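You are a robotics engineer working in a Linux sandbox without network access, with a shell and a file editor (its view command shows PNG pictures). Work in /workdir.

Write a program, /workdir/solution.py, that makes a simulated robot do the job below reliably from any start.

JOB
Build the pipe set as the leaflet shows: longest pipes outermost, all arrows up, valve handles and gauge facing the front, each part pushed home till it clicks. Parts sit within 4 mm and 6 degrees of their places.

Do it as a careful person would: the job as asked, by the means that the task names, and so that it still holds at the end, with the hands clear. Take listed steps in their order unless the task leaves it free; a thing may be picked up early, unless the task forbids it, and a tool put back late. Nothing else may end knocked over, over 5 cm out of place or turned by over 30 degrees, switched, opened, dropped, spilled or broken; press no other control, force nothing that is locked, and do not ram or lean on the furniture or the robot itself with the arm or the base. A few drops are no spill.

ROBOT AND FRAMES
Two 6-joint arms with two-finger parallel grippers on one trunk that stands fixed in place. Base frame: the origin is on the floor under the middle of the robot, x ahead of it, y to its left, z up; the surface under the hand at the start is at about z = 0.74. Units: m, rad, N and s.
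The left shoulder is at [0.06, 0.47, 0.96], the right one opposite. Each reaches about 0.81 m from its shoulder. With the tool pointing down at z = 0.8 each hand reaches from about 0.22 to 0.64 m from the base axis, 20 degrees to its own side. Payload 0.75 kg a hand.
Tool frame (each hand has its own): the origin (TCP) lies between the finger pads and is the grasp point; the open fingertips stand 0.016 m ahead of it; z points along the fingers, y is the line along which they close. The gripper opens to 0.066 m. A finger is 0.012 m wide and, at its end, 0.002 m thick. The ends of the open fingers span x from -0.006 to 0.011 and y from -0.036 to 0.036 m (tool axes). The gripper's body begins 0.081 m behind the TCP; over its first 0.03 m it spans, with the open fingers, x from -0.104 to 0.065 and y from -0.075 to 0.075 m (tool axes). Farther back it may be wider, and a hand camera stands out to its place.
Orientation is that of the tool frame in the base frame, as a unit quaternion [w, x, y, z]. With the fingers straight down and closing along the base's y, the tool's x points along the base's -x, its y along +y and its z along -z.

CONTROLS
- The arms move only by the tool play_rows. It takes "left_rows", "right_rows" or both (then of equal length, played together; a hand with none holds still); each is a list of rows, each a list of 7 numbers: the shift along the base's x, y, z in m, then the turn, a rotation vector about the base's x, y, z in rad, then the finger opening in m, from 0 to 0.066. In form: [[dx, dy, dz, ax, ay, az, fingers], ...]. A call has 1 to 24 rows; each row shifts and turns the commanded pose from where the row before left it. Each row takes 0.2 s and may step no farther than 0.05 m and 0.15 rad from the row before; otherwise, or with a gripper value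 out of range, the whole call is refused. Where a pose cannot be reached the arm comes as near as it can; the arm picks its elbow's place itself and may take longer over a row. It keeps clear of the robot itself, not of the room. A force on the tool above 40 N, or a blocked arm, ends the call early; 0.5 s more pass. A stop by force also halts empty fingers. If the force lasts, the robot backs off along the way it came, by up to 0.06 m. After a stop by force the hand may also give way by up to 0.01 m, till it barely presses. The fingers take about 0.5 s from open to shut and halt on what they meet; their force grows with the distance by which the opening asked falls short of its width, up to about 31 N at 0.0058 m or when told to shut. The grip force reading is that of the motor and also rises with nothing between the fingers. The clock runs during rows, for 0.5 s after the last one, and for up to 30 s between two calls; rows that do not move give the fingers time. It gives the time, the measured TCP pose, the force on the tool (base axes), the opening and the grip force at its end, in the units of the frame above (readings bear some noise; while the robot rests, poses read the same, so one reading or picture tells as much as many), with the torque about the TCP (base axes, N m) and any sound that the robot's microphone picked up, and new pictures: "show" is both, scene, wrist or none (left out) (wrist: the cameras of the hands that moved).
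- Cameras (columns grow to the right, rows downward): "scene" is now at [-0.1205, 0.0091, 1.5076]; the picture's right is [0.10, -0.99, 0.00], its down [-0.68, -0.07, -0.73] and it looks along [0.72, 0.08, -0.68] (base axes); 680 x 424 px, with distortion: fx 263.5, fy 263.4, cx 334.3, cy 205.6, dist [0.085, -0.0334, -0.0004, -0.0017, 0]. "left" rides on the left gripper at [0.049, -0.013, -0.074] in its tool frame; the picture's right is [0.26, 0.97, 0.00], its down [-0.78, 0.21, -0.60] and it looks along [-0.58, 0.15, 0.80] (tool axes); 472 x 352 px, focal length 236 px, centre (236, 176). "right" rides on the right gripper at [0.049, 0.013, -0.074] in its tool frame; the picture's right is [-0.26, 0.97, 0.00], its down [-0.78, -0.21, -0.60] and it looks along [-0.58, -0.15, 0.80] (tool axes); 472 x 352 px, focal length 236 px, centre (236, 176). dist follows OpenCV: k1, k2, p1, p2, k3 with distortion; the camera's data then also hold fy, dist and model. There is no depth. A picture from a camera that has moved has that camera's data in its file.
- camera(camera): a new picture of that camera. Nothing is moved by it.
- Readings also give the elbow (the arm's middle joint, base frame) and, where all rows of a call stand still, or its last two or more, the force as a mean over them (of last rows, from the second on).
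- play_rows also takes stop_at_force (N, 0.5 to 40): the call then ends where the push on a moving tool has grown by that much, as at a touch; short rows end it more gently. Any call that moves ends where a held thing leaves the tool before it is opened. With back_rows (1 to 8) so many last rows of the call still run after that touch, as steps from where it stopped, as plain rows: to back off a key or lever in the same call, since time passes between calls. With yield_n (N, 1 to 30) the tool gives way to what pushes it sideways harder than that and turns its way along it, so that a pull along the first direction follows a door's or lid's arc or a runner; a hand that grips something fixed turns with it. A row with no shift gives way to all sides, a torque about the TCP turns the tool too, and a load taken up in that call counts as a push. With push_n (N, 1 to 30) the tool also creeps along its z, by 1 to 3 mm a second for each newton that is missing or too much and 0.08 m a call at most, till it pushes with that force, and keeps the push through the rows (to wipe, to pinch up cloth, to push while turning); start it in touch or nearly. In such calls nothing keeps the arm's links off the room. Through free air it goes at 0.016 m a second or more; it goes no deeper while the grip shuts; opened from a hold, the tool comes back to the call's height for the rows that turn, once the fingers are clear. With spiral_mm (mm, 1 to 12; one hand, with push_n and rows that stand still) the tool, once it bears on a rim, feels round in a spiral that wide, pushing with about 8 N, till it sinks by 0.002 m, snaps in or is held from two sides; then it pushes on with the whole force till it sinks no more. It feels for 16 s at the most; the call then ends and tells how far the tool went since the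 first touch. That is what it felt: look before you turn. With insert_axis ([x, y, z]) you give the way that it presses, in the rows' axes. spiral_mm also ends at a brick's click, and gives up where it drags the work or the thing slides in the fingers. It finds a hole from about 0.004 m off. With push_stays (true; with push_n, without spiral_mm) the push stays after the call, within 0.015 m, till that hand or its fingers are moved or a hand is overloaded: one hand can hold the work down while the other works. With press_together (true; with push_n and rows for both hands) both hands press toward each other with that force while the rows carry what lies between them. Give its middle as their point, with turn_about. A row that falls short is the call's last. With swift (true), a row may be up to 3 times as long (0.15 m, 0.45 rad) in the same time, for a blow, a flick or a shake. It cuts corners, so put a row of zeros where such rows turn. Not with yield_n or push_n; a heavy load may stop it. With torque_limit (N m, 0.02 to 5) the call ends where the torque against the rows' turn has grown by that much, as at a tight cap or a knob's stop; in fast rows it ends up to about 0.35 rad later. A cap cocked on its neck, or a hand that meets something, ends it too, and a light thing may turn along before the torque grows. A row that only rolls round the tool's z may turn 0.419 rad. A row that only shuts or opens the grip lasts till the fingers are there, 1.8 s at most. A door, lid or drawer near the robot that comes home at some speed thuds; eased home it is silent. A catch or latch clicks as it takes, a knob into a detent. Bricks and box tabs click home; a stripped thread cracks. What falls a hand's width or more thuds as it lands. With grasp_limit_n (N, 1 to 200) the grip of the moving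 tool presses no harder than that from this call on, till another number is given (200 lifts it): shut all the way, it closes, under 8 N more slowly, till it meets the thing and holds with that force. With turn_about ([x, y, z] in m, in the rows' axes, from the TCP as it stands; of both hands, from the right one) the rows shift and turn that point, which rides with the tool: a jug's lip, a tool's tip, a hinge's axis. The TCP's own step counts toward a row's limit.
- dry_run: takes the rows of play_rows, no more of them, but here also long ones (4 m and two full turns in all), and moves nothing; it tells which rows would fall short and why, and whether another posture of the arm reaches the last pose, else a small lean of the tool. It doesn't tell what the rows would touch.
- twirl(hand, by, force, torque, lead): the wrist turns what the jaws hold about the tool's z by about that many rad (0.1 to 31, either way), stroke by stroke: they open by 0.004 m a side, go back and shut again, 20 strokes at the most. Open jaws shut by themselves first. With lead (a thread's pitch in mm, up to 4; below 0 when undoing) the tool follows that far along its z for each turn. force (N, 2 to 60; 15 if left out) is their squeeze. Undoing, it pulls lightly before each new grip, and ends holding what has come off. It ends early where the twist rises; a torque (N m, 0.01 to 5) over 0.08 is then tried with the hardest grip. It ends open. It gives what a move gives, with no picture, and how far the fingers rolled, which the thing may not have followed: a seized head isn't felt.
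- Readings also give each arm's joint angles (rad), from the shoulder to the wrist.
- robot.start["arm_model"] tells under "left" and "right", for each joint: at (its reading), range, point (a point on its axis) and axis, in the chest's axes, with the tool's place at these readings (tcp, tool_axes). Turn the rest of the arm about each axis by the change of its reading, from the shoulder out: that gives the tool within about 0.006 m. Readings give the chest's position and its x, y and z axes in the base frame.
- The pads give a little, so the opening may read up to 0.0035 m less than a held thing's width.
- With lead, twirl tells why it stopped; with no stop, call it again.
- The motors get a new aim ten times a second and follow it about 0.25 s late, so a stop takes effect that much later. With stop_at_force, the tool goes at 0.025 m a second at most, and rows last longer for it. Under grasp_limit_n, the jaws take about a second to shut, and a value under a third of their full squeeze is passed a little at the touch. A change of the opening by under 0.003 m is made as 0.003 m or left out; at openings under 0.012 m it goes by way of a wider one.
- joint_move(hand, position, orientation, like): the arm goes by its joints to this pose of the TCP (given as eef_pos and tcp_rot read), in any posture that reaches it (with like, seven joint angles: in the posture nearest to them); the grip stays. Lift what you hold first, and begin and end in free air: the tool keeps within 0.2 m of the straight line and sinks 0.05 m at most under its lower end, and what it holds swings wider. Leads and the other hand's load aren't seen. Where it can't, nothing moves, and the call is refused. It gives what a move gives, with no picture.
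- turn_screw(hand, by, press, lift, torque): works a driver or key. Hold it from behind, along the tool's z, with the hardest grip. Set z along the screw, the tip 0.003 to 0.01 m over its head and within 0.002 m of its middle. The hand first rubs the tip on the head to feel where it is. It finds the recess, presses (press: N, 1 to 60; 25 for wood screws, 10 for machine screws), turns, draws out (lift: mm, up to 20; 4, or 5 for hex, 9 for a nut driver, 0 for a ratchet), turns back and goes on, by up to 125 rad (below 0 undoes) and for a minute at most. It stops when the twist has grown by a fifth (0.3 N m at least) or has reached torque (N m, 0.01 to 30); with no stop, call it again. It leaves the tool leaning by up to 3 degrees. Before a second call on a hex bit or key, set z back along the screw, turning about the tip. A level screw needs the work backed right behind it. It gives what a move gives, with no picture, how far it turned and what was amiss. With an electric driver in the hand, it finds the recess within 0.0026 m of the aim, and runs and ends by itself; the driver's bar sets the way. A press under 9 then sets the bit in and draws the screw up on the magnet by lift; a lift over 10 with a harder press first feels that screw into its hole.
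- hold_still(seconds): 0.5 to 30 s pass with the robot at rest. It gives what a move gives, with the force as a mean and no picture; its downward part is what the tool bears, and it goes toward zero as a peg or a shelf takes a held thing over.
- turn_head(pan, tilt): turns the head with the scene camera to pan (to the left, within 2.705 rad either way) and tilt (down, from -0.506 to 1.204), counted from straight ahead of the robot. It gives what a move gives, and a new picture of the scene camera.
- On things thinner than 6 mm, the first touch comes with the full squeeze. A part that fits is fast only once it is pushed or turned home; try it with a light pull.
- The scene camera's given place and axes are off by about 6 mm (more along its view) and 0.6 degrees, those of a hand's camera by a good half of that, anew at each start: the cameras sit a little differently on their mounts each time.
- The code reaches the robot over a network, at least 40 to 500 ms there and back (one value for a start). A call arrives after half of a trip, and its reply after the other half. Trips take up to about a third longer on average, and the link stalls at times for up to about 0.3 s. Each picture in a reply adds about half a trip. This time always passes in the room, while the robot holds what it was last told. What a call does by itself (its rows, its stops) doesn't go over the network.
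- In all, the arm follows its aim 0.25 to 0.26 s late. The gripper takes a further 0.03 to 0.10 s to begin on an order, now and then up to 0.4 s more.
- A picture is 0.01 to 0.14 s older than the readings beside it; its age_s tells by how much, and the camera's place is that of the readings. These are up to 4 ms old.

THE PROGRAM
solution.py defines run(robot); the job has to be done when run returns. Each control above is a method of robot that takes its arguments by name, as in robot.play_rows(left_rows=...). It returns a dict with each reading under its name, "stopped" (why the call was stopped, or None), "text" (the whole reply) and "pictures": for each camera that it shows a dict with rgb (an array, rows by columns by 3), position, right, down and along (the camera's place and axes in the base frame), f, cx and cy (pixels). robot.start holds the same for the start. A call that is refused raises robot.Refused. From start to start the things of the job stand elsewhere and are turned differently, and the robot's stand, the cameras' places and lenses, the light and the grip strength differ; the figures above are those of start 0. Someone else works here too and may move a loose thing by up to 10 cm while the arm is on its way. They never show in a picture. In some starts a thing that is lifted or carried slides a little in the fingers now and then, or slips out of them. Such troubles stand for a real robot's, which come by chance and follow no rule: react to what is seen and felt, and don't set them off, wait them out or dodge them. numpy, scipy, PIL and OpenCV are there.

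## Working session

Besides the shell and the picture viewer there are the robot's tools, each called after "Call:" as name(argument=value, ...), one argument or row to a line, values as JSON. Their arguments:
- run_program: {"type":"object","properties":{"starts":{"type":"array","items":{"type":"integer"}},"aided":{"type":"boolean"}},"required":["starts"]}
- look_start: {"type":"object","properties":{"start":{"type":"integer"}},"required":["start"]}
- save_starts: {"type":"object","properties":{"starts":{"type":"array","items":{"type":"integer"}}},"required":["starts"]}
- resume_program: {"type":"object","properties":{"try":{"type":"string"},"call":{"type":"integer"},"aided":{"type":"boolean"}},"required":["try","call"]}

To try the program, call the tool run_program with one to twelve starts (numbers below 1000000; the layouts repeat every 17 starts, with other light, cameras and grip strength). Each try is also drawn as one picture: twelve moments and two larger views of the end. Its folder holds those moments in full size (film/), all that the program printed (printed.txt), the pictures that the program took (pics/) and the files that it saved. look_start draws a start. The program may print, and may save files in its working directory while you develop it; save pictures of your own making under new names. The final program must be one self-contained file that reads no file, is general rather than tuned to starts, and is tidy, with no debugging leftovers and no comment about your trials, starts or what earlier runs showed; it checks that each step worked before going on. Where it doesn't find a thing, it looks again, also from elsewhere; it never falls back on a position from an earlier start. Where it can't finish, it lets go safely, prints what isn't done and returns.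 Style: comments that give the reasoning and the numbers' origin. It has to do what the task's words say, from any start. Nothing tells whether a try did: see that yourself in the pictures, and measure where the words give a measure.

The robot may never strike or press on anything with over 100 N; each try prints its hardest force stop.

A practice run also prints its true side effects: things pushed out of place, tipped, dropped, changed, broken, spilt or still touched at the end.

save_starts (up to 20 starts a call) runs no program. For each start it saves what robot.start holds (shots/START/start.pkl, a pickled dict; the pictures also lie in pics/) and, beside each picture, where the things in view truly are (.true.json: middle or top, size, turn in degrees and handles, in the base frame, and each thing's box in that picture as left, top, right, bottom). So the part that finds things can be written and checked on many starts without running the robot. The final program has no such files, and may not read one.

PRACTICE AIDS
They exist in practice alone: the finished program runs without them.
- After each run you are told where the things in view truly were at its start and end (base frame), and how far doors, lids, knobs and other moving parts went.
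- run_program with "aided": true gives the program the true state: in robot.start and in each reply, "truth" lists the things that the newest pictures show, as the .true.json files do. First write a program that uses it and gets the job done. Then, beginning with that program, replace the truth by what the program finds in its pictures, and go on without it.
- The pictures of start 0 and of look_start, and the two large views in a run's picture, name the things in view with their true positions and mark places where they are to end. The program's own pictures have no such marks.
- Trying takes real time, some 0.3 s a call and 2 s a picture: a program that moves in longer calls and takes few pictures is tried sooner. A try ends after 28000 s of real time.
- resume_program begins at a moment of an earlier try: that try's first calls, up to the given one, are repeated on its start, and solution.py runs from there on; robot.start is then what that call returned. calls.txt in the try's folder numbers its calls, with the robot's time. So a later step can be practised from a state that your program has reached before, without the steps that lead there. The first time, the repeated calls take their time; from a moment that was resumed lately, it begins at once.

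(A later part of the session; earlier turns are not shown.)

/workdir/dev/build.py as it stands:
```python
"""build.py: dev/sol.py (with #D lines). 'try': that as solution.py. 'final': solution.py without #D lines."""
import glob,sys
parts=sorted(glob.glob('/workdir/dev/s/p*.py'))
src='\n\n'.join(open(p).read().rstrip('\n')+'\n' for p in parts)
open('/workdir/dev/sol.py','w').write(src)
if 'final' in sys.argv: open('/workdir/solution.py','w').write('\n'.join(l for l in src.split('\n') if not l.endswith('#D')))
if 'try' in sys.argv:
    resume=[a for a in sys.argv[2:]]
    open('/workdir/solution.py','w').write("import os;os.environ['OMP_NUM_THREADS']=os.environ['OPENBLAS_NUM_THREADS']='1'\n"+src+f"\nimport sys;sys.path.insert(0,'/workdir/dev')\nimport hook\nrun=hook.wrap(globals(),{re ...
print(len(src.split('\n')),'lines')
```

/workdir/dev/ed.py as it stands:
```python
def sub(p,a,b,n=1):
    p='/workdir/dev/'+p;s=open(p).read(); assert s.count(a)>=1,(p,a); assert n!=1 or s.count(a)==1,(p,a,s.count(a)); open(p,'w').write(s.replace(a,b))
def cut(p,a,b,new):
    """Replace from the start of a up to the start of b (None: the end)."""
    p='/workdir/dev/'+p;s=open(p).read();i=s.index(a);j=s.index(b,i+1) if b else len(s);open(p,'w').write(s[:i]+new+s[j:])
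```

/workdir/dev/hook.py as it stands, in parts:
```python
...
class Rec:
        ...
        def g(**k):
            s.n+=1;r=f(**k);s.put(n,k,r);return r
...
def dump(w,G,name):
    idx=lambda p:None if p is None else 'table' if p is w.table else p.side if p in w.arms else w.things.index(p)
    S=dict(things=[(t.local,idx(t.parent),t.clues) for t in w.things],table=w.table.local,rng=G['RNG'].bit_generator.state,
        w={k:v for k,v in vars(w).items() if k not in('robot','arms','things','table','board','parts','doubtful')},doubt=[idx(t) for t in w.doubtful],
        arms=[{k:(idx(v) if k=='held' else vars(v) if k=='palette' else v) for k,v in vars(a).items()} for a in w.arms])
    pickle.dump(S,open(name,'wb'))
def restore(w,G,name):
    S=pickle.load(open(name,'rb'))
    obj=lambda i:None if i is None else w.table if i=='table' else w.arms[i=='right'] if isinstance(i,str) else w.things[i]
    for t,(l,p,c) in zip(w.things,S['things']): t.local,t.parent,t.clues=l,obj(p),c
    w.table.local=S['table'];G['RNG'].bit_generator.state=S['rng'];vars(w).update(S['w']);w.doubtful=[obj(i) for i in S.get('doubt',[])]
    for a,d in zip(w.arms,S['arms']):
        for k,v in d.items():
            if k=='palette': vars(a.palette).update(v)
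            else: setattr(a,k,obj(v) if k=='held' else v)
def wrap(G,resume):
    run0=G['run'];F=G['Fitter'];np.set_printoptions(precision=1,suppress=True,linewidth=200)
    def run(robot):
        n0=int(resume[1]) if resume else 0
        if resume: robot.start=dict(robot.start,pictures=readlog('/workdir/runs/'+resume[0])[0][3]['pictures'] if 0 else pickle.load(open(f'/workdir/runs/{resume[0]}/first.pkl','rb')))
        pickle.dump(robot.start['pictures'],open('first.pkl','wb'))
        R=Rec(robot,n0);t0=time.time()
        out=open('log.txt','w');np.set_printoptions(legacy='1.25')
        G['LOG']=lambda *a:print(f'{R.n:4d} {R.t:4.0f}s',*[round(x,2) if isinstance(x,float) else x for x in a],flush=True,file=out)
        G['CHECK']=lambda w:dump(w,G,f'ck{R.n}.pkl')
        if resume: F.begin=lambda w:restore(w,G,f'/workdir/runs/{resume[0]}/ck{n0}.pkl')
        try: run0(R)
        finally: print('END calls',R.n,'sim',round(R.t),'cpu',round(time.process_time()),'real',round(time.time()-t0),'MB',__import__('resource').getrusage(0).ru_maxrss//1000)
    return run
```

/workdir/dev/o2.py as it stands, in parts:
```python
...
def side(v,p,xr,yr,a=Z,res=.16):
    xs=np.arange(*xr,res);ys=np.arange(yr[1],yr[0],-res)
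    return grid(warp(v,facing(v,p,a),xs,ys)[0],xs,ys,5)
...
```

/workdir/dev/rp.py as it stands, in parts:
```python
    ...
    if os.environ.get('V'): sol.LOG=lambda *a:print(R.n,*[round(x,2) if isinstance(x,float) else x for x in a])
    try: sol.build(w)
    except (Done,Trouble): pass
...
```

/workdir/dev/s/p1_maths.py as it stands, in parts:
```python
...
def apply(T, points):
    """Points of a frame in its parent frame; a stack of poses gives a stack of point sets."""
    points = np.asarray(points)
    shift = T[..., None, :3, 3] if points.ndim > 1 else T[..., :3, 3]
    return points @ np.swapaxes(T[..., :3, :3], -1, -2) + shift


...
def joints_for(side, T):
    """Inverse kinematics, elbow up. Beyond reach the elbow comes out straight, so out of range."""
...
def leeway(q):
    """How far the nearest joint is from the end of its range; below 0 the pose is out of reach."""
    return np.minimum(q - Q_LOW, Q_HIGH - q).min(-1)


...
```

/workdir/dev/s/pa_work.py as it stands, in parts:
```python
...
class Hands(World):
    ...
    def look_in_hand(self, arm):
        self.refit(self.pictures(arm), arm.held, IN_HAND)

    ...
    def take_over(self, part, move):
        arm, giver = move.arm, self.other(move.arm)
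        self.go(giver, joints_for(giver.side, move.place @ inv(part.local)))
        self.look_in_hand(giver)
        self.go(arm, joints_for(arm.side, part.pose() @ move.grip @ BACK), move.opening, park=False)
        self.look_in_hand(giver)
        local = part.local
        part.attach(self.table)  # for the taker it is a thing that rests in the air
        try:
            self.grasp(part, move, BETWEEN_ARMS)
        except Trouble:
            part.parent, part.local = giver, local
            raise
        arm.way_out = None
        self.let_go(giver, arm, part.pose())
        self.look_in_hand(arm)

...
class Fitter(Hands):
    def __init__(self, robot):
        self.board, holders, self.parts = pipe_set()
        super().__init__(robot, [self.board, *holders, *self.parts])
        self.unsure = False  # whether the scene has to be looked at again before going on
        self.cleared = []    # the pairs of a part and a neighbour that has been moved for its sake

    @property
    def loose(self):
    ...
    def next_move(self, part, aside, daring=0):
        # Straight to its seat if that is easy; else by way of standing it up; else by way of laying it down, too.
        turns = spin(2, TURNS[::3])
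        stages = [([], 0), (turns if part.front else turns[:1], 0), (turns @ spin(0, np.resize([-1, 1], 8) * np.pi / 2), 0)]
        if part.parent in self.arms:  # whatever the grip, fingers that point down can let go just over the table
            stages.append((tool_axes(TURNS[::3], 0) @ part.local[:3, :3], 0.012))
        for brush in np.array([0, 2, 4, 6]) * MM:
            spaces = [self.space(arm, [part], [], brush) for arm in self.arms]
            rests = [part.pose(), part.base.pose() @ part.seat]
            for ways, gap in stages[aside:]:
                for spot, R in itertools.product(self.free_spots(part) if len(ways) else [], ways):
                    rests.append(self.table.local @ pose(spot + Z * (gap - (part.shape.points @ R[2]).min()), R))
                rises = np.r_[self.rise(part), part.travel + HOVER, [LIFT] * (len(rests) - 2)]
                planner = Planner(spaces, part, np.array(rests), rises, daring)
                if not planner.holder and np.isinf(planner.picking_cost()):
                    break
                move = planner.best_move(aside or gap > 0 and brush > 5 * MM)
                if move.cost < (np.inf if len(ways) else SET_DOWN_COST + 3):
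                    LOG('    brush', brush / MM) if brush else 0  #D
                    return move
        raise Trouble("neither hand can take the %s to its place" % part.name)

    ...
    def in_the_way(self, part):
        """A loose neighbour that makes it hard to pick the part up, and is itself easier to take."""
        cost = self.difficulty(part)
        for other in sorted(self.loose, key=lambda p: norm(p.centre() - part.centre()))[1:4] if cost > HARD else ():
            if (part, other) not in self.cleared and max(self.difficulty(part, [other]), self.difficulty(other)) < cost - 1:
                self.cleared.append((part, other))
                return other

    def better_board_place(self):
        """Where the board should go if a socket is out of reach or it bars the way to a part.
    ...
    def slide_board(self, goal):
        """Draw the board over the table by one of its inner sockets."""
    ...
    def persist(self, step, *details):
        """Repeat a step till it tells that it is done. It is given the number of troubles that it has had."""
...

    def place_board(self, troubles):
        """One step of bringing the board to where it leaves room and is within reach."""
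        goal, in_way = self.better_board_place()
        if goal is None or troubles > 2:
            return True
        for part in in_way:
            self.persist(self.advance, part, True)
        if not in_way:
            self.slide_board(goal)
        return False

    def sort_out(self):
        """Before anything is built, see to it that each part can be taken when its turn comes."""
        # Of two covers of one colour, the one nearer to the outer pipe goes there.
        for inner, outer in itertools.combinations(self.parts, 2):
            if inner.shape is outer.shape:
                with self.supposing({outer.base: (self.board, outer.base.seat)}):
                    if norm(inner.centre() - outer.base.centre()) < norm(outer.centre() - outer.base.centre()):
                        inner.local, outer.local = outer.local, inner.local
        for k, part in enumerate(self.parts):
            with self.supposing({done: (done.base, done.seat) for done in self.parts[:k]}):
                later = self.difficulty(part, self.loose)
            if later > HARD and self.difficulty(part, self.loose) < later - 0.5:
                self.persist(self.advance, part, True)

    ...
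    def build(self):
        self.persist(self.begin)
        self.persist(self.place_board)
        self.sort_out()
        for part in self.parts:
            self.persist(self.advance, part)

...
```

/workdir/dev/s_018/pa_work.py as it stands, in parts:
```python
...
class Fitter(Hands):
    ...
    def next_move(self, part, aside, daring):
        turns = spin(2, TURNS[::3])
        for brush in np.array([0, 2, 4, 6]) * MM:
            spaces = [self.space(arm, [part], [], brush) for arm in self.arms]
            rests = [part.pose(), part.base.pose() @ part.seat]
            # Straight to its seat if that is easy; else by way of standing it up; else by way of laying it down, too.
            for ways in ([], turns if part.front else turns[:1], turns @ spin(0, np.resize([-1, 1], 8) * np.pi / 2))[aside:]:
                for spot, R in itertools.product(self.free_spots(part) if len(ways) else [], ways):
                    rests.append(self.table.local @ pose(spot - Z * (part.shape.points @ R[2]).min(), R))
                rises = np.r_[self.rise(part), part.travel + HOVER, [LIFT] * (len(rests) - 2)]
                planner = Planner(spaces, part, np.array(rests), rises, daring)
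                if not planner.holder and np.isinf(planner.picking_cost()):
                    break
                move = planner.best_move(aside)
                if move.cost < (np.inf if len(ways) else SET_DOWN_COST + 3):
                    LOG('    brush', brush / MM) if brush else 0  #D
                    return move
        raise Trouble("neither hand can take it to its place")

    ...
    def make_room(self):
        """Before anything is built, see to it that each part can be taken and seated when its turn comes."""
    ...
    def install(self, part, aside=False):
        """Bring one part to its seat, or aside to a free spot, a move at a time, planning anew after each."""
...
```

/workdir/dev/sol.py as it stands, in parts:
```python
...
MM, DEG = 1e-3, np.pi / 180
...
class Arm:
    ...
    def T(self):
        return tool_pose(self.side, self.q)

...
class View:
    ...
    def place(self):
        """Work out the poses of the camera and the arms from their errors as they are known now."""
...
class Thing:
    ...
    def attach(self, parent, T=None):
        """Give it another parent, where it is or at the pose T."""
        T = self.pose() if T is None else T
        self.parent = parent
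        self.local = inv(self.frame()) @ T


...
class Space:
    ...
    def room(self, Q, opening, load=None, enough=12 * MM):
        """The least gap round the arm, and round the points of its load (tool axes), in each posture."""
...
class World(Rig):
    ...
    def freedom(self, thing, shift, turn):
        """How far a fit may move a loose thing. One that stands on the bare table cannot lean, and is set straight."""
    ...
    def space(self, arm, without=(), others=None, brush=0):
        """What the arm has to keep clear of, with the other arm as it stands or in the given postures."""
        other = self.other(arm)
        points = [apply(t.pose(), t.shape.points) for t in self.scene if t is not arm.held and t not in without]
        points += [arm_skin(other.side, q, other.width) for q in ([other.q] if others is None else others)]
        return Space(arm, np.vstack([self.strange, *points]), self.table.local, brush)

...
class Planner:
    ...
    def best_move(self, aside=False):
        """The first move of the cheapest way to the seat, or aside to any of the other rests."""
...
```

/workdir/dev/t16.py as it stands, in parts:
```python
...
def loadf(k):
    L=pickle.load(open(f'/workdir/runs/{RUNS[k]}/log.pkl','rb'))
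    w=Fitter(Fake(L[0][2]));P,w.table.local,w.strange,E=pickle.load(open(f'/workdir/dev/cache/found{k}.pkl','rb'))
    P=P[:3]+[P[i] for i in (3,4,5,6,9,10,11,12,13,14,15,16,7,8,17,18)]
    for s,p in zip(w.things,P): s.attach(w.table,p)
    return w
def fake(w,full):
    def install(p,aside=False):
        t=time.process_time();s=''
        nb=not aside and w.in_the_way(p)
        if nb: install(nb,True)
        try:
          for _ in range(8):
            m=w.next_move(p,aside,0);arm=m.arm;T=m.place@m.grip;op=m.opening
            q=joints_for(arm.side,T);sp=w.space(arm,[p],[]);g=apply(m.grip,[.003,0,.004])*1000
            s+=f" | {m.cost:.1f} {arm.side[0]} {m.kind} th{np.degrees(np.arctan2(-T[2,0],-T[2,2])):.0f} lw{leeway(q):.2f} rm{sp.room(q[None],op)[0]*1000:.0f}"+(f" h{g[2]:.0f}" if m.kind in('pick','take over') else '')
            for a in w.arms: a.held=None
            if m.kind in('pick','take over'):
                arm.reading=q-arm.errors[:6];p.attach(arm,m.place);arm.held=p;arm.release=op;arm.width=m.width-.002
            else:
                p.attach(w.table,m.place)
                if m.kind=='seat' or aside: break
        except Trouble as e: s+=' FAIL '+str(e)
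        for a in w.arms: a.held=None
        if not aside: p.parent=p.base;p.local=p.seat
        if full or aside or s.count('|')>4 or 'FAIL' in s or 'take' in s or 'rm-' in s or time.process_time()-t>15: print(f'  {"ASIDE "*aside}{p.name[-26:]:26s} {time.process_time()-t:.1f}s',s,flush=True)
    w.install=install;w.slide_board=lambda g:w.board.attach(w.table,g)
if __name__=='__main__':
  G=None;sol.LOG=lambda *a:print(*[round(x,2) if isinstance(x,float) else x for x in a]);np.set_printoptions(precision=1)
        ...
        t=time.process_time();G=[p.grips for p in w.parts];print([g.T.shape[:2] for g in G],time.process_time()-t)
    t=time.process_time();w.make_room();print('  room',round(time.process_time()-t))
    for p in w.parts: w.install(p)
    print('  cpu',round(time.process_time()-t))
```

```bash
cd /workdir/dev && cat > /tmp/e3.py <<'E'
import sys;sys.path.insert(0,'/workdir/dev')
from ed import sub,cut
sub('s/pa_work.py','best_move(aside or gap > 0 and brush > 5 * MM)','best_move(aside)')
sub('s/pa_work.py','''park=False)
        self.look_in_hand(giver)
        local''','''park=False)
        local''')
sub('s/pa_work.py','''        self.cleared = []    # the pairs of a part and a neighbour that has been moved for its sake
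''','''        self.cleared = []    # the pairs of a part and a neighbour that has been moved for its sake
        self.board_steps = 0
''')
cut('s/pa_work.py','    def place_board(self','    def sort_out(self','''    def place_board(self, troubles):
        """One step of bringing the board to where it leaves room and is within reach. After six it stays as it is."""
        goal, in_way = self.better_board_place()
        self.board_steps += 1
        if goal is None or self.board_steps > 6:
            return True
        for part in in_way:
            self.persist(self.advance, part, True)
        if not in_way:
            self.slide_board(goal)
        return False

''')
sub('hook.py',"'parts','doubtful')},doubt=[idx(t) for t in w.doubtful],","'parts','cleared')},cleared=[(idx(a),idx(b)) for a,b in w.cleared],")
sub('hook.py',"w.doubtful=[obj(i) for i in S.get('doubt',[])]","w.cleared=[(obj(a),obj(b)) for a,b in S.get('cleared',[])]")
sub('hook.py',"def wrap(G,resume):\n","""def go_on(w):
    if not (getattr(w,'sorted',0) or getattr(w,'ready',0)): w.persist(w.begin);w.persist(w.place_board);w.sort_out()
    for p in w.parts:
        if p.parent is not p.base: w.persist(w.advance,p)
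def wrap(G,resume):
    so=G['Fitter'].sort_out
    def sort_out(w): so(w);w.sorted=1
    G['Fitter'].sort_out=sort_out
""")
sub('hook.py',"if resume: F.begin=lambda w:restore(w,G,f'/workdir/runs/{resume[0]}/ck{n0}.pkl')","if resume: F.build=lambda w:(restore(w,G,f'/workdir/runs/{resume[0]}/ck{n0}.pkl'),go_on(w))")
sub('rp.py',"try: sol.build(w)","try: hook.go_on(w)")
cut('t16.py','def fake(w,full)',"if __name__",'''def fake(w,full):
    def advance(_,p,aside=False):
        t=time.process_time();s=''
        while not aside and (nb:=w.in_the_way(p)): advance(0,nb,True)
        try:
          for _ in range(8):
            m=w.next_move(p,aside,0);arm=m.arm;T=m.place@m.grip;op=m.opening
            q=joints_for(arm.side,T);sp=w.space(arm,[p],[]);g=apply(m.grip,[.003,0,.004])*1000
            s+=f" | {m.cost:.1f} {arm.side[0]} {m.kind} th{np.degrees(np.arctan2(-T[2,0],-T[2,2])):.0f} lw{leeway(q):.2f} rm{sp.room(q[None],op)[0]*1000:.0f}"+(f" h{g[2]:.0f}" if m.kind in('pick','take_over') else '')
            for a in w.arms: a.held=None
            if m.kind in('pick','take_over'):
                arm.reading=q-arm.errors[:6];p.attach(arm,m.place);arm.held=p;arm.release=op;arm.width=m.width-.002
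            else:
                p.attach(w.table,m.place)
                if m.kind=='seat' or aside: break
        except Trouble as e: s+=' FAIL '+str(e)
        for a in w.arms: a.held=None
        if not aside: p.parent=p.base;p.local=p.seat
        if full or aside or s.count('|')>3 or 'FAIL' in s or 'rm-' in s or time.process_time()-t>15: print(f'  {"ASIDE "*aside}{p.name[-16:]:16s} {time.process_time()-t:.0f}s',s,flush=True)
        return True
    w.advance=advance;w.slide_board=lambda g:w.board.attach(w.table,g)
''')
sub('t16.py',"w.make_room();print","[w.freedom(p,1,1) for p in w.parts];w.persist(w.place_board);w.sort_out();print")
sub('t16.py',"w.install(p)","w.advance(0,p)")
E
python3 /tmp/e3.py && python3 build.py && (OMP_NUM_THREADS=1 OPENBLAS_NUM_THREADS=1 python3 t16.py 8 3 1 14 > /tmp/a.out 2>&1 & OMP_NUM_THREADS=1 OPENBLAS_NUM_THREADS=1 python3 t16.py 2 9 10 15 > /tmp/b.out 2>&1; wait; cat /tmp/a.out /tmp/b.out | cut -c1-230)
```

```text
2369 lines
start 8
[(272, 24), (237, 24), (325, 24), (324, 24), (96, 24), (96, 24), (96, 24), (96, 24), (1269, 1), (1269, 1), (116, 24), (1392, 1), (237, 24), (271, 24), (235, 24), (2868, 1)] 5.3805780720000005
  board ['collet cover on the long copper pipe'] 0.63 [3.6 3.6 3.6 3.7] [-39.5  -1.2  -0.    0.    0.   -1.2] 0.6 ['red service valve']
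  ASIDE ed service valve 1s  | 4.4 r pick th-29 lw0.54 rm3 h41 | 0.3 r set_down th60 lw0.40 rm12
  board ['collet cover on the long copper pipe'] 0.63 [2.8 3.1 3.4 6.1] [-34.3   2.2   0.    0.    0.    5.7] 0.61 []
  room 35
  long copper pipe 3s  | 10.6 l pick th30 lw0.12 rm4 h14 | 7.8 l set_down th30 lw0.52 rm4 | 2.6 l pick th45 lw0.51 rm3 h13 | 0.6 l seat th45 lw0.61 rm10
  cpu 73
start 3
  room 13
  ASIDE test link        1s  | 3.0 r pick th15 lw0.33 rm5 h38 | 0.5 r set_down th15 lw0.54 rm11
  ong plastic pipe 4s  | 10.7 l pick th45 lw0.14 rm3 h13 | 7.3 l set_down th45 lw0.46 rm3 | 2.9 r pick th45 lw0.28 rm3 h13 | 0.7 r seat th45 lw0.51 rm10
  cpu 51
start 1
  room 14
    brush 2.0
  ASIDE gauge            1s  | 0.5 r pick th31 lw0.52 rm12 h84 | 0.3 r set_down th30 lw0.67 rm12
  cpu 62
start 14
  room 15
  ASIDE gauge            1s  | 0.3 r pick th45 lw0.50 rm12 h84 | 0.1 r set_down th45 lw0.68 rm12
  cpu 53
start 2
[(272, 24), (237, 24), (325, 24), (324, 24), (96, 24), (96, 24), (96, 24), (96, 24), (1269, 1), (1269, 1), (116, 24), (1392, 1), (237, 24), (271, 24), (235, 24), (2868, 1)] 5.584345678
  ASIDE long copper pipe 0s  | 3.5 l pick th30 lw0.24 rm4 h14 | 1.2 l set_down th30 lw0.58 rm4
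  ASIDE blanking plug    1s  | 2.7 l pick th34 lw0.37 rm5 h35 | 1.1 l set_down th30 lw0.57 rm4
  room 17
  cpu 53
start 9
  board [] 0.76 [0.9 0.9 0.9 1. ] [-92.9   4.9   0.    0.   -0.   -6. ] 0.68 []
  room 20
  ong plastic pipe 2s  | 10.6 l pick th45 lw0.29 rm3 h13 | 7.6 l set_down th45 lw0.48 rm3 | 3.2 r pick th45 lw0.23 rm3 h13 | 0.9 r seat th45 lw0.27 rm10
  cpu 61
start 10
  board ['collet cover on the red taped copper pipe'] 0.6 [3.1 3.2 3.2 3.3] [-12.8   0.2   0.   -0.   -0.   -3.4] 0.59 []
  room 24
  cpu 58
start 15
  room 15
  cpu 53
```

```bash
cd /workdir && python3 dev/build.py try && df -h /workdir | tail -1 && du -sh runs runs/018_start0 && free -m
```

```text
2369 lines
/dev/vda        252G  3.4G   78G   5% /
1.7G	runs
               total        used        free      shared  buff/cache   available
Mem:            3984         338        3534          13         336        3646
Swap:              0           0           0
```

Call:
run_program(
  starts=[19,20,23,24,25,26,27,28,29,32],
  aided=true,
)

```text
start 19: the program ran to its end; ended at 1796 s after 694 calls; force stops 0; side effects: none; picture: runs/019_start19/film.png
truly, at the start (base frame, m): riser board middle [0.452, 0.029, 0.777], turned -95.0 degrees; red taped copper pipe middle [0.34, 0.393, 0.792], turned -98.0 degrees; blue taped copper pipe middle [0.326, 0.294, 0.786], turned -98.0 degrees; long copper pipe middle [0.411, 0.434, 0.804], turned -98.0 degrees; long plastic pipe middle [0.404, 0.384, 0.804], turned -98.0 degrees; red collet cover middle [0.563, 0.054, 0.747], turned -47.0 degrees; red collet cover middle [0.276, -0.121, 0.747], turned 24.0 degrees; blue collet cover middle [0.343, -0.156, 0.747], turned 17.0 degrees; blue collet cover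 middle [0.308, -0.277, 0.747], turned 141.0 degrees; red service valve middle [0.397, -0.261, 0.79], turned -93.0 degrees; blue service valve middle [0.391, -0.397, 0.79], turned -93.0 degrees; check valve middle [0.399, -0.329, 0.793], turned -93.0 degrees; push-on gauge middle [0.479, -0.411, 0.803], turned -93.0 degrees; red taped plastic pipe middle [0.397, 0.335, 0.786], turned -98.0 degrees; blue taped plastic pipe middle [0.347, 0.443, 0.792], turned -98.0 degrees; grey blanking plug middle [0.56, 0.288, 0.749], turned -60.0 degrees
truly, at the end (base frame, m): riser board middle [0.449, 0.03, 0.777], turned -95.0 degrees; red taped copper pipe middle [0.457, 0.074, 0.835], turned 101.0 degrees; blue taped copper pipe middle [0.45, -0.016, 0.829], turned -168.0 degrees; long copper pipe middle [0.465, 0.164, 0.847], turned 15.0 degrees; long plastic pipe middle [0.442, -0.105, 0.847], turned -75.0 degrees; red collet cover middle [0.465, 0.164, 0.817], turned -111.0 degrees; red collet cover middle [0.457, 0.074, 0.817], turned 114.0 degrees; blue collet cover middle [0.442, -0.105, 0.817], turned 140.0 degrees; blue collet cover middle [0.45, -0.016, 0.817], turned 175.0 degrees; red service valve middle [0.453, 0.075, 0.893], turned -95.0 degrees; blue service valve middle [0.445, -0.015, 0.881], turned -93.0 degrees; check valve middle [0.465, 0.164, 0.92], turned 23.0 degrees; push-on gauge middle [0.442, -0.105, 0.93], turned -91.0 degrees; red taped plastic pipe middle [0.457, 0.074, 0.945], turned -85.0 degrees; blue taped plastic pipe middle [0.45, -0.016, 0.939], turned 131.0 degrees; grey blanking plug middle [0.465, 0.164, 0.958], turned 104.0 degrees
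Looking again: there is no clear way for the left arm.
Looking again: the test link did not click.
Looking again: the test link did not click.
16 of 16 parts have clicked home.
END calls 694 sim 1796 cpu 210 real 2241 MB 214

start 20: the program ran to its end; ended at 2231 s after 837 calls; force stops 0; side effects: none; picture: runs/019_start20/film.png
truly, at the start (base frame, m): riser board middle [0.495, 0.02, 0.777], turned -90.0 degrees; red taped copper pipe middle [0.404, 0.411, 0.792], turned -61.0 degrees; blue taped copper pipe middle [0.452, 0.323, 0.786], turned -61.0 degrees; long copper pipe middle [0.436, 0.486, 0.804], turned -61.0 degrees; long plastic pipe middle [0.46, 0.442, 0.804], turned -61.0 degrees; red collet cover middle [0.368, 0.069, 0.747], turned -46.0 degrees; red collet cover middle [0.322, -0.154, 0.747], turned -156.0 degrees; blue collet cover middle [0.617, 0.068, 0.747], turned 164.0 degrees; blue collet cover middle [0.365, 0.127, 0.747], turned 34.0 degrees; red service valve middle [0.401, -0.171, 0.754], turned 86.0 degrees; blue service valve middle [0.364, -0.455, 0.759], turned -113.0 degrees; check valve middle [0.365, -0.337, 0.793], turned -79.0 degrees; push-on gauge middle [0.462, -0.398, 0.803], turned -79.0 degrees; red taped plastic pipe middle [0.484, 0.398, 0.786], turned -61.0 degrees; blue taped plastic pipe middle [0.379, 0.455, 0.792], turned -61.0 degrees; grey blanking plug middle [0.413, 0.191, 0.749], turned -68.0 degrees
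truly, at the end (base frame, m): riser board middle [0.497, 0.021, 0.777], turned -90.0 degrees; red taped copper pipe middle [0.502, 0.066, 0.835], turned 131.0 degrees; long copper pipe middle [0.501, 0.156, 0.847], turned 3.0 degrees; long plastic pipe middle [0.503, -0.114, 0.847], turned -43.0 degrees; red collet cover middle [0.501, 0.156, 0.817], turned -32.0 degrees; red collet cover middle [0.501, 0.066, 0.817], turned -73.0 degrees; blue collet cover middle [0.503, -0.114, 0.817], turned 102.0 degrees; blue collet cover middle [0.502, -0.024, 0.817], turned 5.0 degrees; red service valve middle [0.497, 0.066, 0.893], turned -90.0 degrees; blue service valve middle [0.498, -0.024, 0.881], turned -89.0 degrees; check valve middle [0.501, 0.156, 0.92], turned -158.0 degrees; push-on gauge middle [0.503, -0.114, 0.93], turned -87.0 degrees; red taped plastic pipe middle [0.502, 0.066, 0.945], turned 22.0 degrees; blue taped plastic pipe middle [0.502, -0.024, 0.939], turned 159.0 degrees; grey blanking plug middle [0.501, 0.156, 0.958], turned 27.0 degrees; test link middle [0.502, 0.021, 0.986], turned -90.0 degrees
Looking again: there is no clear way for the left arm.
Looking again: the long plastic pipe caught on the rim.
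Looking again: the check valve caught on the rim.
Looking again: there is no clear way for the left arm.
Looking again: a row fell short.
Looking again: the test link is not where it was.
Looking again: a row fell short.
16 of 16 parts have clicked home.
END calls 837 sim 2231 cpu 260 real 2694 MB 312

start 23: the program ran to its end; ended at 1436 s after 586 calls; force stops 0; side effects: none; picture: runs/019_start23/film.png
truly, at the start (base frame, m): riser board middle [0.475, -0.014, 0.777], turned -90.0 degrees; red taped copper pipe middle [0.26, 0.34, 0.792], turned -108.0 degrees; blue taped copper pipe middle [0.229, 0.245, 0.786], turned -108.0 degrees; long copper pipe middle [0.337, 0.368, 0.804], turned -108.0 degrees; long plastic pipe middle [0.321, 0.321, 0.804], turned -108.0 degrees; red collet cover middle [0.276, -0.006, 0.747], turned -80.0 degrees; red collet cover middle [0.22, -0.327, 0.747], turned -41.0 degrees; blue collet cover middle [0.324, -0.067, 0.747], turned 28.0 degrees; blue collet cover middle [0.334, -0.194, 0.747], turned 86.0 degrees; red service valve middle [0.374, -0.292, 0.759], turned 23.0 degrees; blue service valve middle [0.354, -0.475, 0.79], turned -98.0 degrees; check valve middle [0.368, -0.408, 0.793], turned -98.0 degrees; push-on gauge middle [0.44, -0.497, 0.803], turned -98.0 degrees; red taped plastic pipe middle [0.306, 0.273, 0.786], turned -108.0 degrees; blue taped plastic pipe middle [0.276, 0.388, 0.792], turned -108.0 degrees; grey blanking plug middle [0.257, 0.078, 0.749], turned 129.0 degrees
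truly, at the end (base frame, m): riser board middle [0.491, -0.008, 0.777], turned -88.0 degrees; red taped copper pipe middle [0.494, 0.037, 0.835], turned 109.0 degrees; blue taped copper pipe middle [0.497, -0.053, 0.829], turned -44.0 degrees; long copper pipe middle [0.491, 0.127, 0.847], turned 2.0 degrees; long plastic pipe middle [0.5, -0.143, 0.847], turned -36.0 degrees; red collet cover middle [0.491, 0.127, 0.817], turned 67.0 degrees; red collet cover middle [0.494, 0.037, 0.817], turned -108.0 degrees; blue collet cover middle [0.497, -0.053, 0.817], turned -101.0 degrees; blue collet cover middle [0.272, -0.086, 0.747], turned -104.0 degrees; red service valve middle [0.374, -0.292, 0.759], turned 23.0 degrees; blue service valve middle [0.354, -0.475, 0.79], turned -98.0 degrees; check valve middle [0.368, -0.408, 0.793], turned -98.0 degrees; push-on gauge middle [0.44, -0.497, 0.803], turned -98.0 degrees; red taped plastic pipe middle [0.305, 0.273, 0.786], turned -108.0 degrees; blue taped plastic pipe middle [0.276, 0.388, 0.792], turned -108.0 degrees; grey blanking plug middle [0.257, 0.078, 0.749], turned 129.0 degrees
Looking again: the collet cover on the red taped copper pipe is not where it was.
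Looking again: a row fell short.
Looking again: the collet cover on the blue taped copper pipe caught on the rim.
Looking again: the collet cover on the long plastic pipe caught on the rim.
Looking again: the collet cover on the long plastic pipe caught on the rim.
Looking again: the collet cover on the long plastic pipe caught on the rim.
Looking again: the collet cover on the long plastic pipe caught on the rim.
Looking again: the collet cover on the long plastic pipe caught on the rim.
Looking again: the collet cover on the long plastic pipe caught on the rim.
Looking again: the collet cover on the long plastic pipe caught on the rim.
Stopped: the collet cover on the long plastic pipe caught on the rim.
Not done: the collet cover on the long plastic pipe is not fitted.
Not done: the red service valve is not fitted.
Not done: the blue service valve is not fitted.
Not done: the check valve is not fitted.
Not done: the gauge is not fitted.
Not done: the red taped plastic pipe is not fitted.
Not done: the blue taped plastic pipe is not fitted.
Not done: the blanking plug is not fitted.
Not done: the test link is not fitted.
7 of 16 parts have clicked home.
END calls 586 sim 1436 cpu 132 real 1954 MB 195

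start 24: the program ran to its end; ended at 2167 s after 814 calls; force stops 0; side effects: none; picture: runs/019_start24/film.png
truly, at the start (base frame, m): riser board middle [0.532, 0.012, 0.777], turned -88.0 degrees; red taped copper pipe middle [0.448, 0.389, 0.792], turned -88.0 degrees; blue taped copper pipe middle [0.451, 0.289, 0.786], turned -88.0 degrees; long copper pipe middle [0.511, 0.44, 0.804], turned -88.0 degrees; long plastic pipe middle [0.512, 0.39, 0.804], turned -88.0 degrees; red collet cover middle [0.289, 0.29, 0.747], turned -168.0 degrees; red collet cover middle [0.421, -0.084, 0.747], turned 13.0 degrees; blue collet cover middle [0.418, 0.081, 0.747], turned -64.0 degrees; blue collet cover middle [0.339, -0.038, 0.747], turned 50.0 degrees; red service valve middle [0.395, -0.139, 0.754], turned 79.0 degrees; blue service valve middle [0.43, -0.419, 0.79], turned -110.0 degrees; check valve middle [0.457, -0.356, 0.793], turned -110.0 degrees; push-on gauge middle [0.51, -0.458, 0.803], turned -110.0 degrees; red taped plastic pipe middle [0.513, 0.34, 0.786], turned -88.0 degrees; blue taped plastic pipe middle [0.447, 0.439, 0.792], turned -88.0 degrees; grey blanking plug middle [0.57, 0.413, 0.749], turned -84.0 degrees
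truly, at the end (base frame, m): riser board middle [0.529, 0.013, 0.777], turned -87.0 degrees; red taped copper pipe middle [0.532, 0.058, 0.835], turned 125.0 degrees; blue taped copper pipe middle [0.536, -0.031, 0.829], turned -165.0 degrees; long copper pipe middle [0.527, 0.148, 0.847], turned 10.0 degrees; long plastic pipe middle [0.541, -0.121, 0.847], turned -110.0 degrees; red collet cover middle [0.532, 0.058, 0.817], turned -169.0 degrees; red collet cover middle [0.527, 0.148, 0.817], turned -48.0 degrees; blue collet cover middle [0.536, -0.031, 0.817], turned -80.0 degrees; blue collet cover middle [0.541, -0.121, 0.817], turned 2.0 degrees; red service valve middle [0.527, 0.058, 0.893], turned -88.0 degrees; blue service valve middle [0.532, -0.032, 0.881], turned -88.0 degrees; check valve middle [0.527, 0.148, 0.92], turned 54.0 degrees; push-on gauge middle [0.541, -0.121, 0.93], turned -90.0 degrees; red taped plastic pipe middle [0.531, 0.058, 0.945], turned -178.0 degrees; blue taped plastic pipe middle [0.536, -0.031, 0.939], turned -56.0 degrees; grey blanking plug middle [0.527, 0.148, 0.958], turned 52.0 degrees
Looking again: the collet cover on the red taped copper pipe caught on the rim.
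Looking again: the check valve did not click.
Looking again: the gauge did not click.
Looking again: the gauge caught on the rim.
Looking again: the gauge is not where it was.
16 of 16 parts have clicked home.
END calls 814 sim 2167 cpu 222 real 2630 MB 288

start 25: the program ran to its end; ended at 1756 s after 713 calls; force stops 0; side effects: none; picture: runs/019_start25/film.png
truly, at the start (base frame, m): riser board middle [0.495, 0.02, 0.777], turned -90.0 degrees; red taped copper pipe middle [0.388, 0.386, 0.792], turned -78.0 degrees; blue taped copper pipe middle [0.409, 0.289, 0.786], turned -78.0 degrees; long copper pipe middle [0.44, 0.449, 0.804], turned -78.0 degrees; long plastic pipe middle [0.451, 0.4, 0.804], turned -78.0 degrees; red collet cover middle [0.579, 0.038, 0.747], turned 50.0 degrees; red collet cover middle [0.314, -0.155, 0.747], turned -19.0 degrees; blue collet cover middle [0.32, 0.201, 0.747], turned 116.0 degrees; blue collet cover middle [0.261, -0.037, 0.747], turned -12.0 degrees; red service valve middle [0.399, -0.176, 0.754], turned 84.0 degrees; blue service valve middle [0.456, -0.414, 0.79], turned -115.0 degrees; check valve middle [0.489, -0.354, 0.793], turned -115.0 degrees; push-on gauge middle [0.533, -0.46, 0.803], turned -115.0 degrees; red taped plastic pipe middle [0.461, 0.351, 0.786], turned -78.0 degrees; blue taped plastic pipe middle [0.378, 0.435, 0.792], turned -78.0 degrees; grey blanking plug middle [0.346, -0.02, 0.749], turned -114.0 degrees
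truly, at the end (base frame, m): riser board middle [0.463, 0.008, 0.777], turned -87.0 degrees; red taped copper pipe middle [0.465, 0.053, 0.835], turned 122.0 degrees; blue taped copper pipe middle [0.47, -0.037, 0.829], turned 174.0 degrees; long copper pipe middle [0.46, 0.143, 0.847], turned -72.0 degrees; long plastic pipe middle [0.475, -0.127, 0.847], turned -29.0 degrees; red collet cover middle [0.46, 0.143, 0.817], turned 25.0 degrees; red collet cover middle [0.465, 0.053, 0.817], turned -120.0 degrees; blue collet cover middle [0.47, -0.037, 0.817], turned 58.0 degrees; blue collet cover middle [0.475, -0.127, 0.817], turned -31.0 degrees; red service valve middle [0.461, 0.053, 0.893], turned -85.0 degrees; blue service valve middle [0.466, -0.037, 0.881], turned -88.0 degrees; check valve middle [0.46, 0.143, 0.92], turned -23.0 degrees; push-on gauge middle [0.475, -0.127, 0.93], turned -85.0 degrees; red taped plastic pipe middle [0.465, 0.053, 0.945], turned -50.0 degrees; blue taped plastic pipe middle [0.47, -0.037, 0.939], turned -36.0 degrees; grey blanking plug middle [0.46, 0.143, 0.958], turned 94.0 degrees
Looking again: there is no clear way for the left arm.
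Looking again: there is no clear way for the left arm.
Looking again: there is no clear way for the right arm.
Looking again: the check valve caught on the rim.
Looking again: the check valve caught on the rim.
Looking again: the check valve caught on the rim.
Looking again: there is no clear way for the left arm.
16 of 16 parts have clicked home.
END calls 713 sim 1756 cpu 249 real 2242 MB 303

start 26: the program ran to its end; ended at 2719 s after 976 calls; force stops 1, the hardest at 40 N; side effects: none; picture: runs/019_start26/film.png
truly, at the start (base frame, m): riser board middle [0.548, -0.051, 0.777], turned 4.0 degrees; red taped copper pipe middle [0.437, 0.422, 0.792], turned -71.0 degrees; blue taped copper pipe middle [0.47, 0.328, 0.786], turned -71.0 degrees; long copper pipe middle [0.48, 0.491, 0.804], turned -71.0 degrees; long plastic pipe middle [0.497, 0.443, 0.804], turned -71.0 degrees; red collet cover middle [0.45, 0.102, 0.747], turned 56.0 degrees; red collet cover middle [0.524, -0.174, 0.747], turned -37.0 degrees; blue collet cover middle [0.329, 0.375, 0.747], turned -145.0 degrees; blue collet cover middle [0.541, 0.076, 0.747], turned 173.0 degrees; red service valve middle [0.322, -0.181, 0.754], turned 46.0 degrees; blue service valve middle [0.289, -0.38, 0.79], turned -100.0 degrees; check valve middle [0.306, -0.314, 0.793], turned -100.0 degrees; push-on gauge middle [0.351, -0.4, 0.767], turned -40.0 degrees; red taped plastic pipe middle [0.514, 0.396, 0.786], turned -71.0 degrees; blue taped plastic pipe middle [0.42, 0.469, 0.792], turned -71.0 degrees; grey blanking plug middle [0.34, 0.291, 0.749], turned 106.0 degrees
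truly, at the end (base frame, m): riser board middle [0.457, -0.04, 0.777], turned -4.0 degrees; red taped copper pipe middle [0.412, -0.032, 0.835], turned -164.0 degrees; long copper pipe middle [0.323, -0.027, 0.847], turned -101.0 degrees; red collet cover middle [0.323, -0.027, 0.817], turned 52.0 degrees; red collet cover middle [0.412, -0.032, 0.817], turned -21.0 degrees; blue collet cover middle [0.502, -0.038, 0.817], turned -80.0 degrees; red service valve middle [0.413, -0.037, 0.893], turned 1.0 degrees; blue service valve middle [0.502, -0.043, 0.881], turned -1.0 degrees; check valve middle [0.323, -0.027, 0.92], turned -120.0 degrees; push-on gauge middle [0.592, -0.044, 0.93], turned 0.0 degrees; red taped plastic pipe middle [0.413, -0.032, 0.945], turned -1.0 degrees; grey blanking plug middle [0.323, -0.027, 0.958], turned 60.0 degrees; test link middle [0.458, -0.035, 0.986], turned -4.0 degrees; peg board middle [0.347, -0.324, 0.756], turned -100.0 degrees; pipe stand middle [0.475, 0.409, 0.753], turned -71.0 degrees; grey dip tube middle [0.465, 0.66, 0.78], turned -90.0 degrees
Looking again: there is no clear way for the left arm.
Looking again: the collet cover on the red taped copper pipe is not where it was.
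Looking again: a row fell short.
Looking again: stopped in row 22 (right hand): the force on the tool passed its limit at 40 N (the readings are from after the stop); the commanded pose is now the measured one.
Looking again: the blue service valve caught on the rim.
Looking again: the blue service valve caught on the rim.
Looking again: the fingers missed the blue service valve.
Looking again: the blue service valve caught on the rim.
Looking again: the check valve caught on the rim.
Looking again: the check valve caught on the rim.
Looking again: the check valve caught on the rim.
Looking again: the check valve caught on the rim.
Looking again: the check valve is not where it was.
Looking again: a row fell short.
16 of 16 parts have clicked home.
END calls 976 sim 2719 cpu 287 real 3342 MB 203

start 27: the program ran to its end; ended at 1543 s after 581 calls; force stops 0; side effects: none; picture: runs/019_start27/film.png
truly, at the start (base frame, m): riser board middle [0.477, 0.001, 0.777], turned -86.0 degrees; red taped copper pipe middle [0.416, 0.354, 0.792], turned -89.0 degrees; blue taped copper pipe middle [0.417, 0.254, 0.786], turned -89.0 degrees; long copper pipe middle [0.479, 0.405, 0.804], turned -89.0 degrees; long plastic pipe middle [0.48, 0.355, 0.804], turned -89.0 degrees; red collet cover middle [0.354, 0.228, 0.747], turned 85.0 degrees; red collet cover middle [0.6, -0.037, 0.747], turned 60.0 degrees; blue collet cover middle [0.314, -0.039, 0.747], turned -154.0 degrees; blue collet cover middle [0.327, 0.062, 0.747], turned 44.0 degrees; red service valve middle [0.472, -0.271, 0.79], turned -99.0 degrees; blue service valve middle [0.451, -0.405, 0.79], turned -99.0 degrees; check valve middle [0.371, -0.248, 0.755], turned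 133.0 degrees; push-on gauge middle [0.537, -0.429, 0.803], turned -99.0 degrees; red taped plastic pipe middle [0.48, 0.305, 0.786], turned -89.0 degrees; blue taped plastic pipe middle [0.415, 0.404, 0.792], turned -89.0 degrees; grey blanking plug middle [0.577, 0.331, 0.749], turned -129.0 degrees
truly, at the end (base frame, m): riser board middle [0.476, 0.001, 0.777], turned -86.0 degrees; red taped copper pipe middle [0.478, 0.047, 0.835], turned 105.0 degrees; blue taped copper pipe middle [0.484, -0.043, 0.829], turned 174.0 degrees; long copper pipe middle [0.471, 0.136, 0.847], turned 28.0 degrees; long plastic pipe middle [0.491, -0.133, 0.847], turned -32.0 degrees; red collet cover middle [0.471, 0.136, 0.817], turned -54.0 degrees; red collet cover middle [0.478, 0.047, 0.817], turned 18.0 degrees; blue collet cover middle [0.491, -0.133, 0.817], turned 179.0 degrees; blue collet cover middle [0.484, -0.043, 0.817], turned 143.0 degrees; red service valve middle [0.473, 0.046, 0.893], turned -86.0 degrees; blue service valve middle [0.48, -0.044, 0.881], turned -86.0 degrees; check valve middle [0.471, 0.136, 0.92], turned -125.0 degrees; push-on gauge middle [0.491, -0.133, 0.93], turned -84.0 degrees; red taped plastic pipe middle [0.478, 0.046, 0.945], turned 139.0 degrees; blue taped plastic pipe middle [0.485, -0.043, 0.939], turned -162.0 degrees; grey blanking plug middle [0.471, 0.136, 0.958], turned 74.0 degrees
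Looking again: there is no clear way for the left arm.
Looking again: the red service valve is not where it was.
Looking again: the test link did not click.
16 of 16 parts have clicked home.
END calls 581 sim 1543 cpu 196 real 1951 MB 343

start 28: the program ran to its end; ended at 1407 s after 596 calls; force stops 0; side effects: none; picture: runs/019_start28/film.png
truly, at the start (base frame, m): riser board middle [0.503, 0.028, 0.777], turned -88.0 degrees; red taped copper pipe middle [0.346, 0.405, 0.792], turned -123.0 degrees; blue taped copper pipe middle [0.291, 0.322, 0.786], turned -123.0 degrees; long copper pipe middle [0.427, 0.412, 0.804], turned -123.0 degrees; long plastic pipe middle [0.399, 0.37, 0.804], turned -123.0 degrees; red collet cover middle [0.356, -0.068, 0.747], turned 9.0 degrees; red collet cover middle [0.268, -0.133, 0.747], turned 57.0 degrees; blue collet cover middle [0.575, 0.279, 0.747], turned 67.0 degrees; blue collet cover middle [0.366, 0.161, 0.747], turned -95.0 degrees; red service valve middle [0.407, -0.287, 0.79], turned -120.0 degrees; blue service valve middle [0.306, -0.404, 0.76], turned 166.0 degrees; check valve middle [0.368, -0.326, 0.765], turned -114.0 degrees; push-on gauge middle [0.382, -0.429, 0.767], turned 170.0 degrees; red taped plastic pipe middle [0.372, 0.328, 0.786], turned -123.0 degrees; blue taped plastic pipe middle [0.373, 0.447, 0.792], turned -123.0 degrees; grey blanking plug middle [0.302, 0.091, 0.749], turned -150.0 degrees
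truly, at the end (base frame, m): riser board middle [0.502, 0.027, 0.777], turned -88.0 degrees; red taped copper pipe middle [0.506, 0.072, 0.835], turned 170.0 degrees; blue taped copper pipe middle [0.508, -0.018, 0.829], turned -53.0 degrees; long copper pipe middle [0.503, 0.162, 0.847], turned -113.0 degrees; long plastic pipe middle [0.511, -0.108, 0.847], turned 121.0 degrees; red collet cover middle [0.503, 0.162, 0.817], turned 43.0 degrees; red collet cover middle [0.506, 0.072, 0.817], turned 173.0 degrees; blue collet cover middle [0.508, -0.018, 0.817], turned 125.0 degrees; blue collet cover middle [0.511, -0.108, 0.817], turned -159.0 degrees; red service valve middle [0.501, 0.072, 0.893], turned -88.0 degrees; blue service valve middle [0.504, -0.018, 0.881], turned -87.0 degrees; check valve middle [0.503, 0.162, 0.92], turned -180.0 degrees; push-on gauge middle [0.511, -0.108, 0.93], turned -90.0 degrees; red taped plastic pipe middle [0.506, 0.072, 0.945], turned -88.0 degrees; blue taped plastic pipe middle [0.508, -0.018, 0.939], turned -82.0 degrees; grey blanking plug middle [0.503, 0.162, 0.958], turned -169.0 degrees
16 of 16 parts have clicked home.
END calls 596 sim 1407 cpu 172 real 1787 MB 275

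start 29: the program ran to its end; ended at 1786 s after 736 calls; force stops 0; side effects: none; picture: runs/019_start29/film.png
truly, at the start (base frame, m): riser board middle [0.508, 0.031, 0.777], turned -91.0 degrees; red taped copper pipe middle [0.45, 0.413, 0.792], turned -70.0 degrees; blue taped copper pipe middle [0.484, 0.319, 0.786], turned -70.0 degrees; long copper pipe middle [0.494, 0.482, 0.804], turned -70.0 degrees; long plastic pipe middle [0.511, 0.435, 0.804], turned -70.0 degrees; red collet cover middle [0.3, 0.351, 0.747], turned 111.0 degrees; red collet cover middle [0.419, 0.074, 0.747], turned 51.0 degrees; blue collet cover middle [0.397, 0.176, 0.747], turned 47.0 degrees; blue collet cover middle [0.346, 0.023, 0.747], turned -34.0 degrees; red service valve middle [0.338, -0.237, 0.759], turned 102.0 degrees; blue service valve middle [0.315, -0.411, 0.79], turned -102.0 degrees; check valve middle [0.333, -0.346, 0.793], turned -102.0 degrees; push-on gauge middle [0.399, -0.439, 0.803], turned -102.0 degrees; red taped plastic pipe middle [0.527, 0.388, 0.786], turned -70.0 degrees; blue taped plastic pipe middle [0.434, 0.46, 0.792], turned -70.0 degrees; grey blanking plug middle [0.28, 0.195, 0.749], turned -144.0 degrees
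truly, at the end (base frame, m): riser board middle [0.509, 0.034, 0.777], turned -91.0 degrees; red taped copper pipe middle [0.515, 0.079, 0.835], turned 132.0 degrees; blue taped copper pipe middle [0.513, -0.011, 0.829], turned 179.0 degrees; long copper pipe middle [0.517, 0.169, 0.847], turned 32.0 degrees; long plastic pipe middle [0.512, -0.101, 0.847], turned -52.0 degrees; red collet cover middle [0.515, 0.079, 0.817], turned -142.0 degrees; red collet cover middle [0.517, 0.169, 0.817], turned 57.0 degrees; blue collet cover middle [0.513, -0.011, 0.817], turned 135.0 degrees; blue collet cover middle [0.512, -0.101, 0.817], turned -50.0 degrees; red service valve middle [0.511, 0.079, 0.893], turned -91.0 degrees; blue service valve middle [0.509, -0.011, 0.881], turned -91.0 degrees; check valve middle [0.517, 0.169, 0.92], turned 85.0 degrees; push-on gauge middle [0.512, -0.101, 0.93], turned -90.0 degrees; red taped plastic pipe middle [0.515, 0.079, 0.945], turned 156.0 degrees; blue taped plastic pipe middle [0.513, -0.011, 0.939], turned 140.0 degrees; grey blanking plug middle [0.517, 0.169, 0.958], turned 169.0 degrees
Looking again: the red service valve did not click.
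Looking again: the red service valve caught on the rim.
Looking again: the red service valve is not where it was.
Looking again: the red service valve did not click.
Looking again: the check valve caught on the rim.
Looking again: there is no clear way for the right arm.
Looking again: there is no clear way for the right arm.
16 of 16 parts have clicked home.
END calls 736 sim 1786 cpu 206 real 2318 MB 202

start 32: the program ran to its end; ended at 659 s after 242 calls; force stops 0; side effects: set cold cover is still touched; picture: runs/019_start32/film.png
truly, at the start (base frame, m): riser board middle [0.445, 0.005, 0.777], turned -90.0 degrees; red taped copper pipe middle [0.456, 0.411, 0.792], turned -106.0 degrees; blue taped copper pipe middle [0.428, 0.315, 0.786], turned -106.0 degrees; long copper pipe middle [0.531, 0.441, 0.804], turned -106.0 degrees; long plastic pipe middle [0.517, 0.393, 0.804], turned -106.0 degrees; red collet cover middle [0.354, 0.277, 0.747], turned 161.0 degrees; red collet cover middle [0.29, -0.119, 0.747], turned -161.0 degrees; blue collet cover middle [0.554, 0.085, 0.747], turned 11.0 degrees; blue collet cover middle [0.597, -0.111, 0.747], turned -122.0 degrees; red service valve middle [0.432, -0.254, 0.79], turned -106.0 degrees; blue service valve middle [0.393, -0.385, 0.79], turned -106.0 degrees; check valve middle [0.395, -0.32, 0.767], turned -62.0 degrees; push-on gauge middle [0.475, -0.419, 0.803], turned -106.0 degrees; red taped plastic pipe middle [0.503, 0.345, 0.786], turned -106.0 degrees; blue taped plastic pipe middle [0.47, 0.459, 0.792], turned -106.0 degrees; grey blanking plug middle [0.498, 0.238, 0.749], turned -108.0 degrees
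truly, at the end (base frame, m): riser board middle [0.445, 0.006, 0.777], turned -89.0 degrees; red taped copper pipe middle [0.45, 0.051, 0.835], turned 72.0 degrees; blue taped copper pipe middle [0.451, -0.039, 0.829], turned -30.0 degrees; long copper pipe middle [0.449, 0.141, 0.847], turned -118.0 degrees; long plastic pipe middle [0.451, -0.129, 0.847], turned 127.0 degrees; red collet cover middle [0.354, 0.277, 0.747], turned 161.0 degrees; red collet cover middle [0.45, 0.051, 0.817], turned -71.0 degrees; blue collet cover middle [0.553, 0.085, 0.783], turned 11.0 degrees; blue collet cover middle [0.597, -0.111, 0.747], turned -122.0 degrees; red service valve middle [0.432, -0.254, 0.79], turned -106.0 degrees; blue service valve middle [0.393, -0.385, 0.79], turned -106.0 degrees; check valve middle [0.395, -0.32, 0.767], turned -62.0 degrees; push-on gauge middle [0.475, -0.419, 0.803], turned -106.0 degrees; red taped plastic pipe middle [0.503, 0.346, 0.786], turned -108.0 degrees; blue taped plastic pipe middle [0.469, 0.46, 0.792], turned -106.0 degrees; grey blanking plug middle [0.498, 0.238, 0.749], turned -108.0 degrees
Looking again: there is no clear way for the left arm.
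Looking again: there is no clear way for the left arm.
Looking again: there is no clear way for the left arm.
Looking again: there is no clear way for the left arm.
Looking again: there is no clear way for the left arm.
Looking again: there is no clear way for the left arm.
Looking again: there is no clear way for the left arm.
Stopped: there is no clear way for the left arm.
Not done: the collet cover on the blue taped copper pipe is not fitted.
Not done: the collet cover on the long copper pipe is not fitted.
Not done: the collet cover on the long plastic pipe is not fitted.
Not done: the red service valve is not fitted.
Not done: the blue service valve is not fitted.
Not done: the check valve is not fitted.
Not done: the gauge is not fitted.
Not done: the red taped plastic pipe is not fitted.
Not done: the blue taped plastic pipe is not fitted.
Not done: the blanking plug is not fitted.
Not done: the test link is not fitted.
5 of 16 parts have clicked home.
END calls 242 sim 659 cpu 122 real 901 MB 207
```

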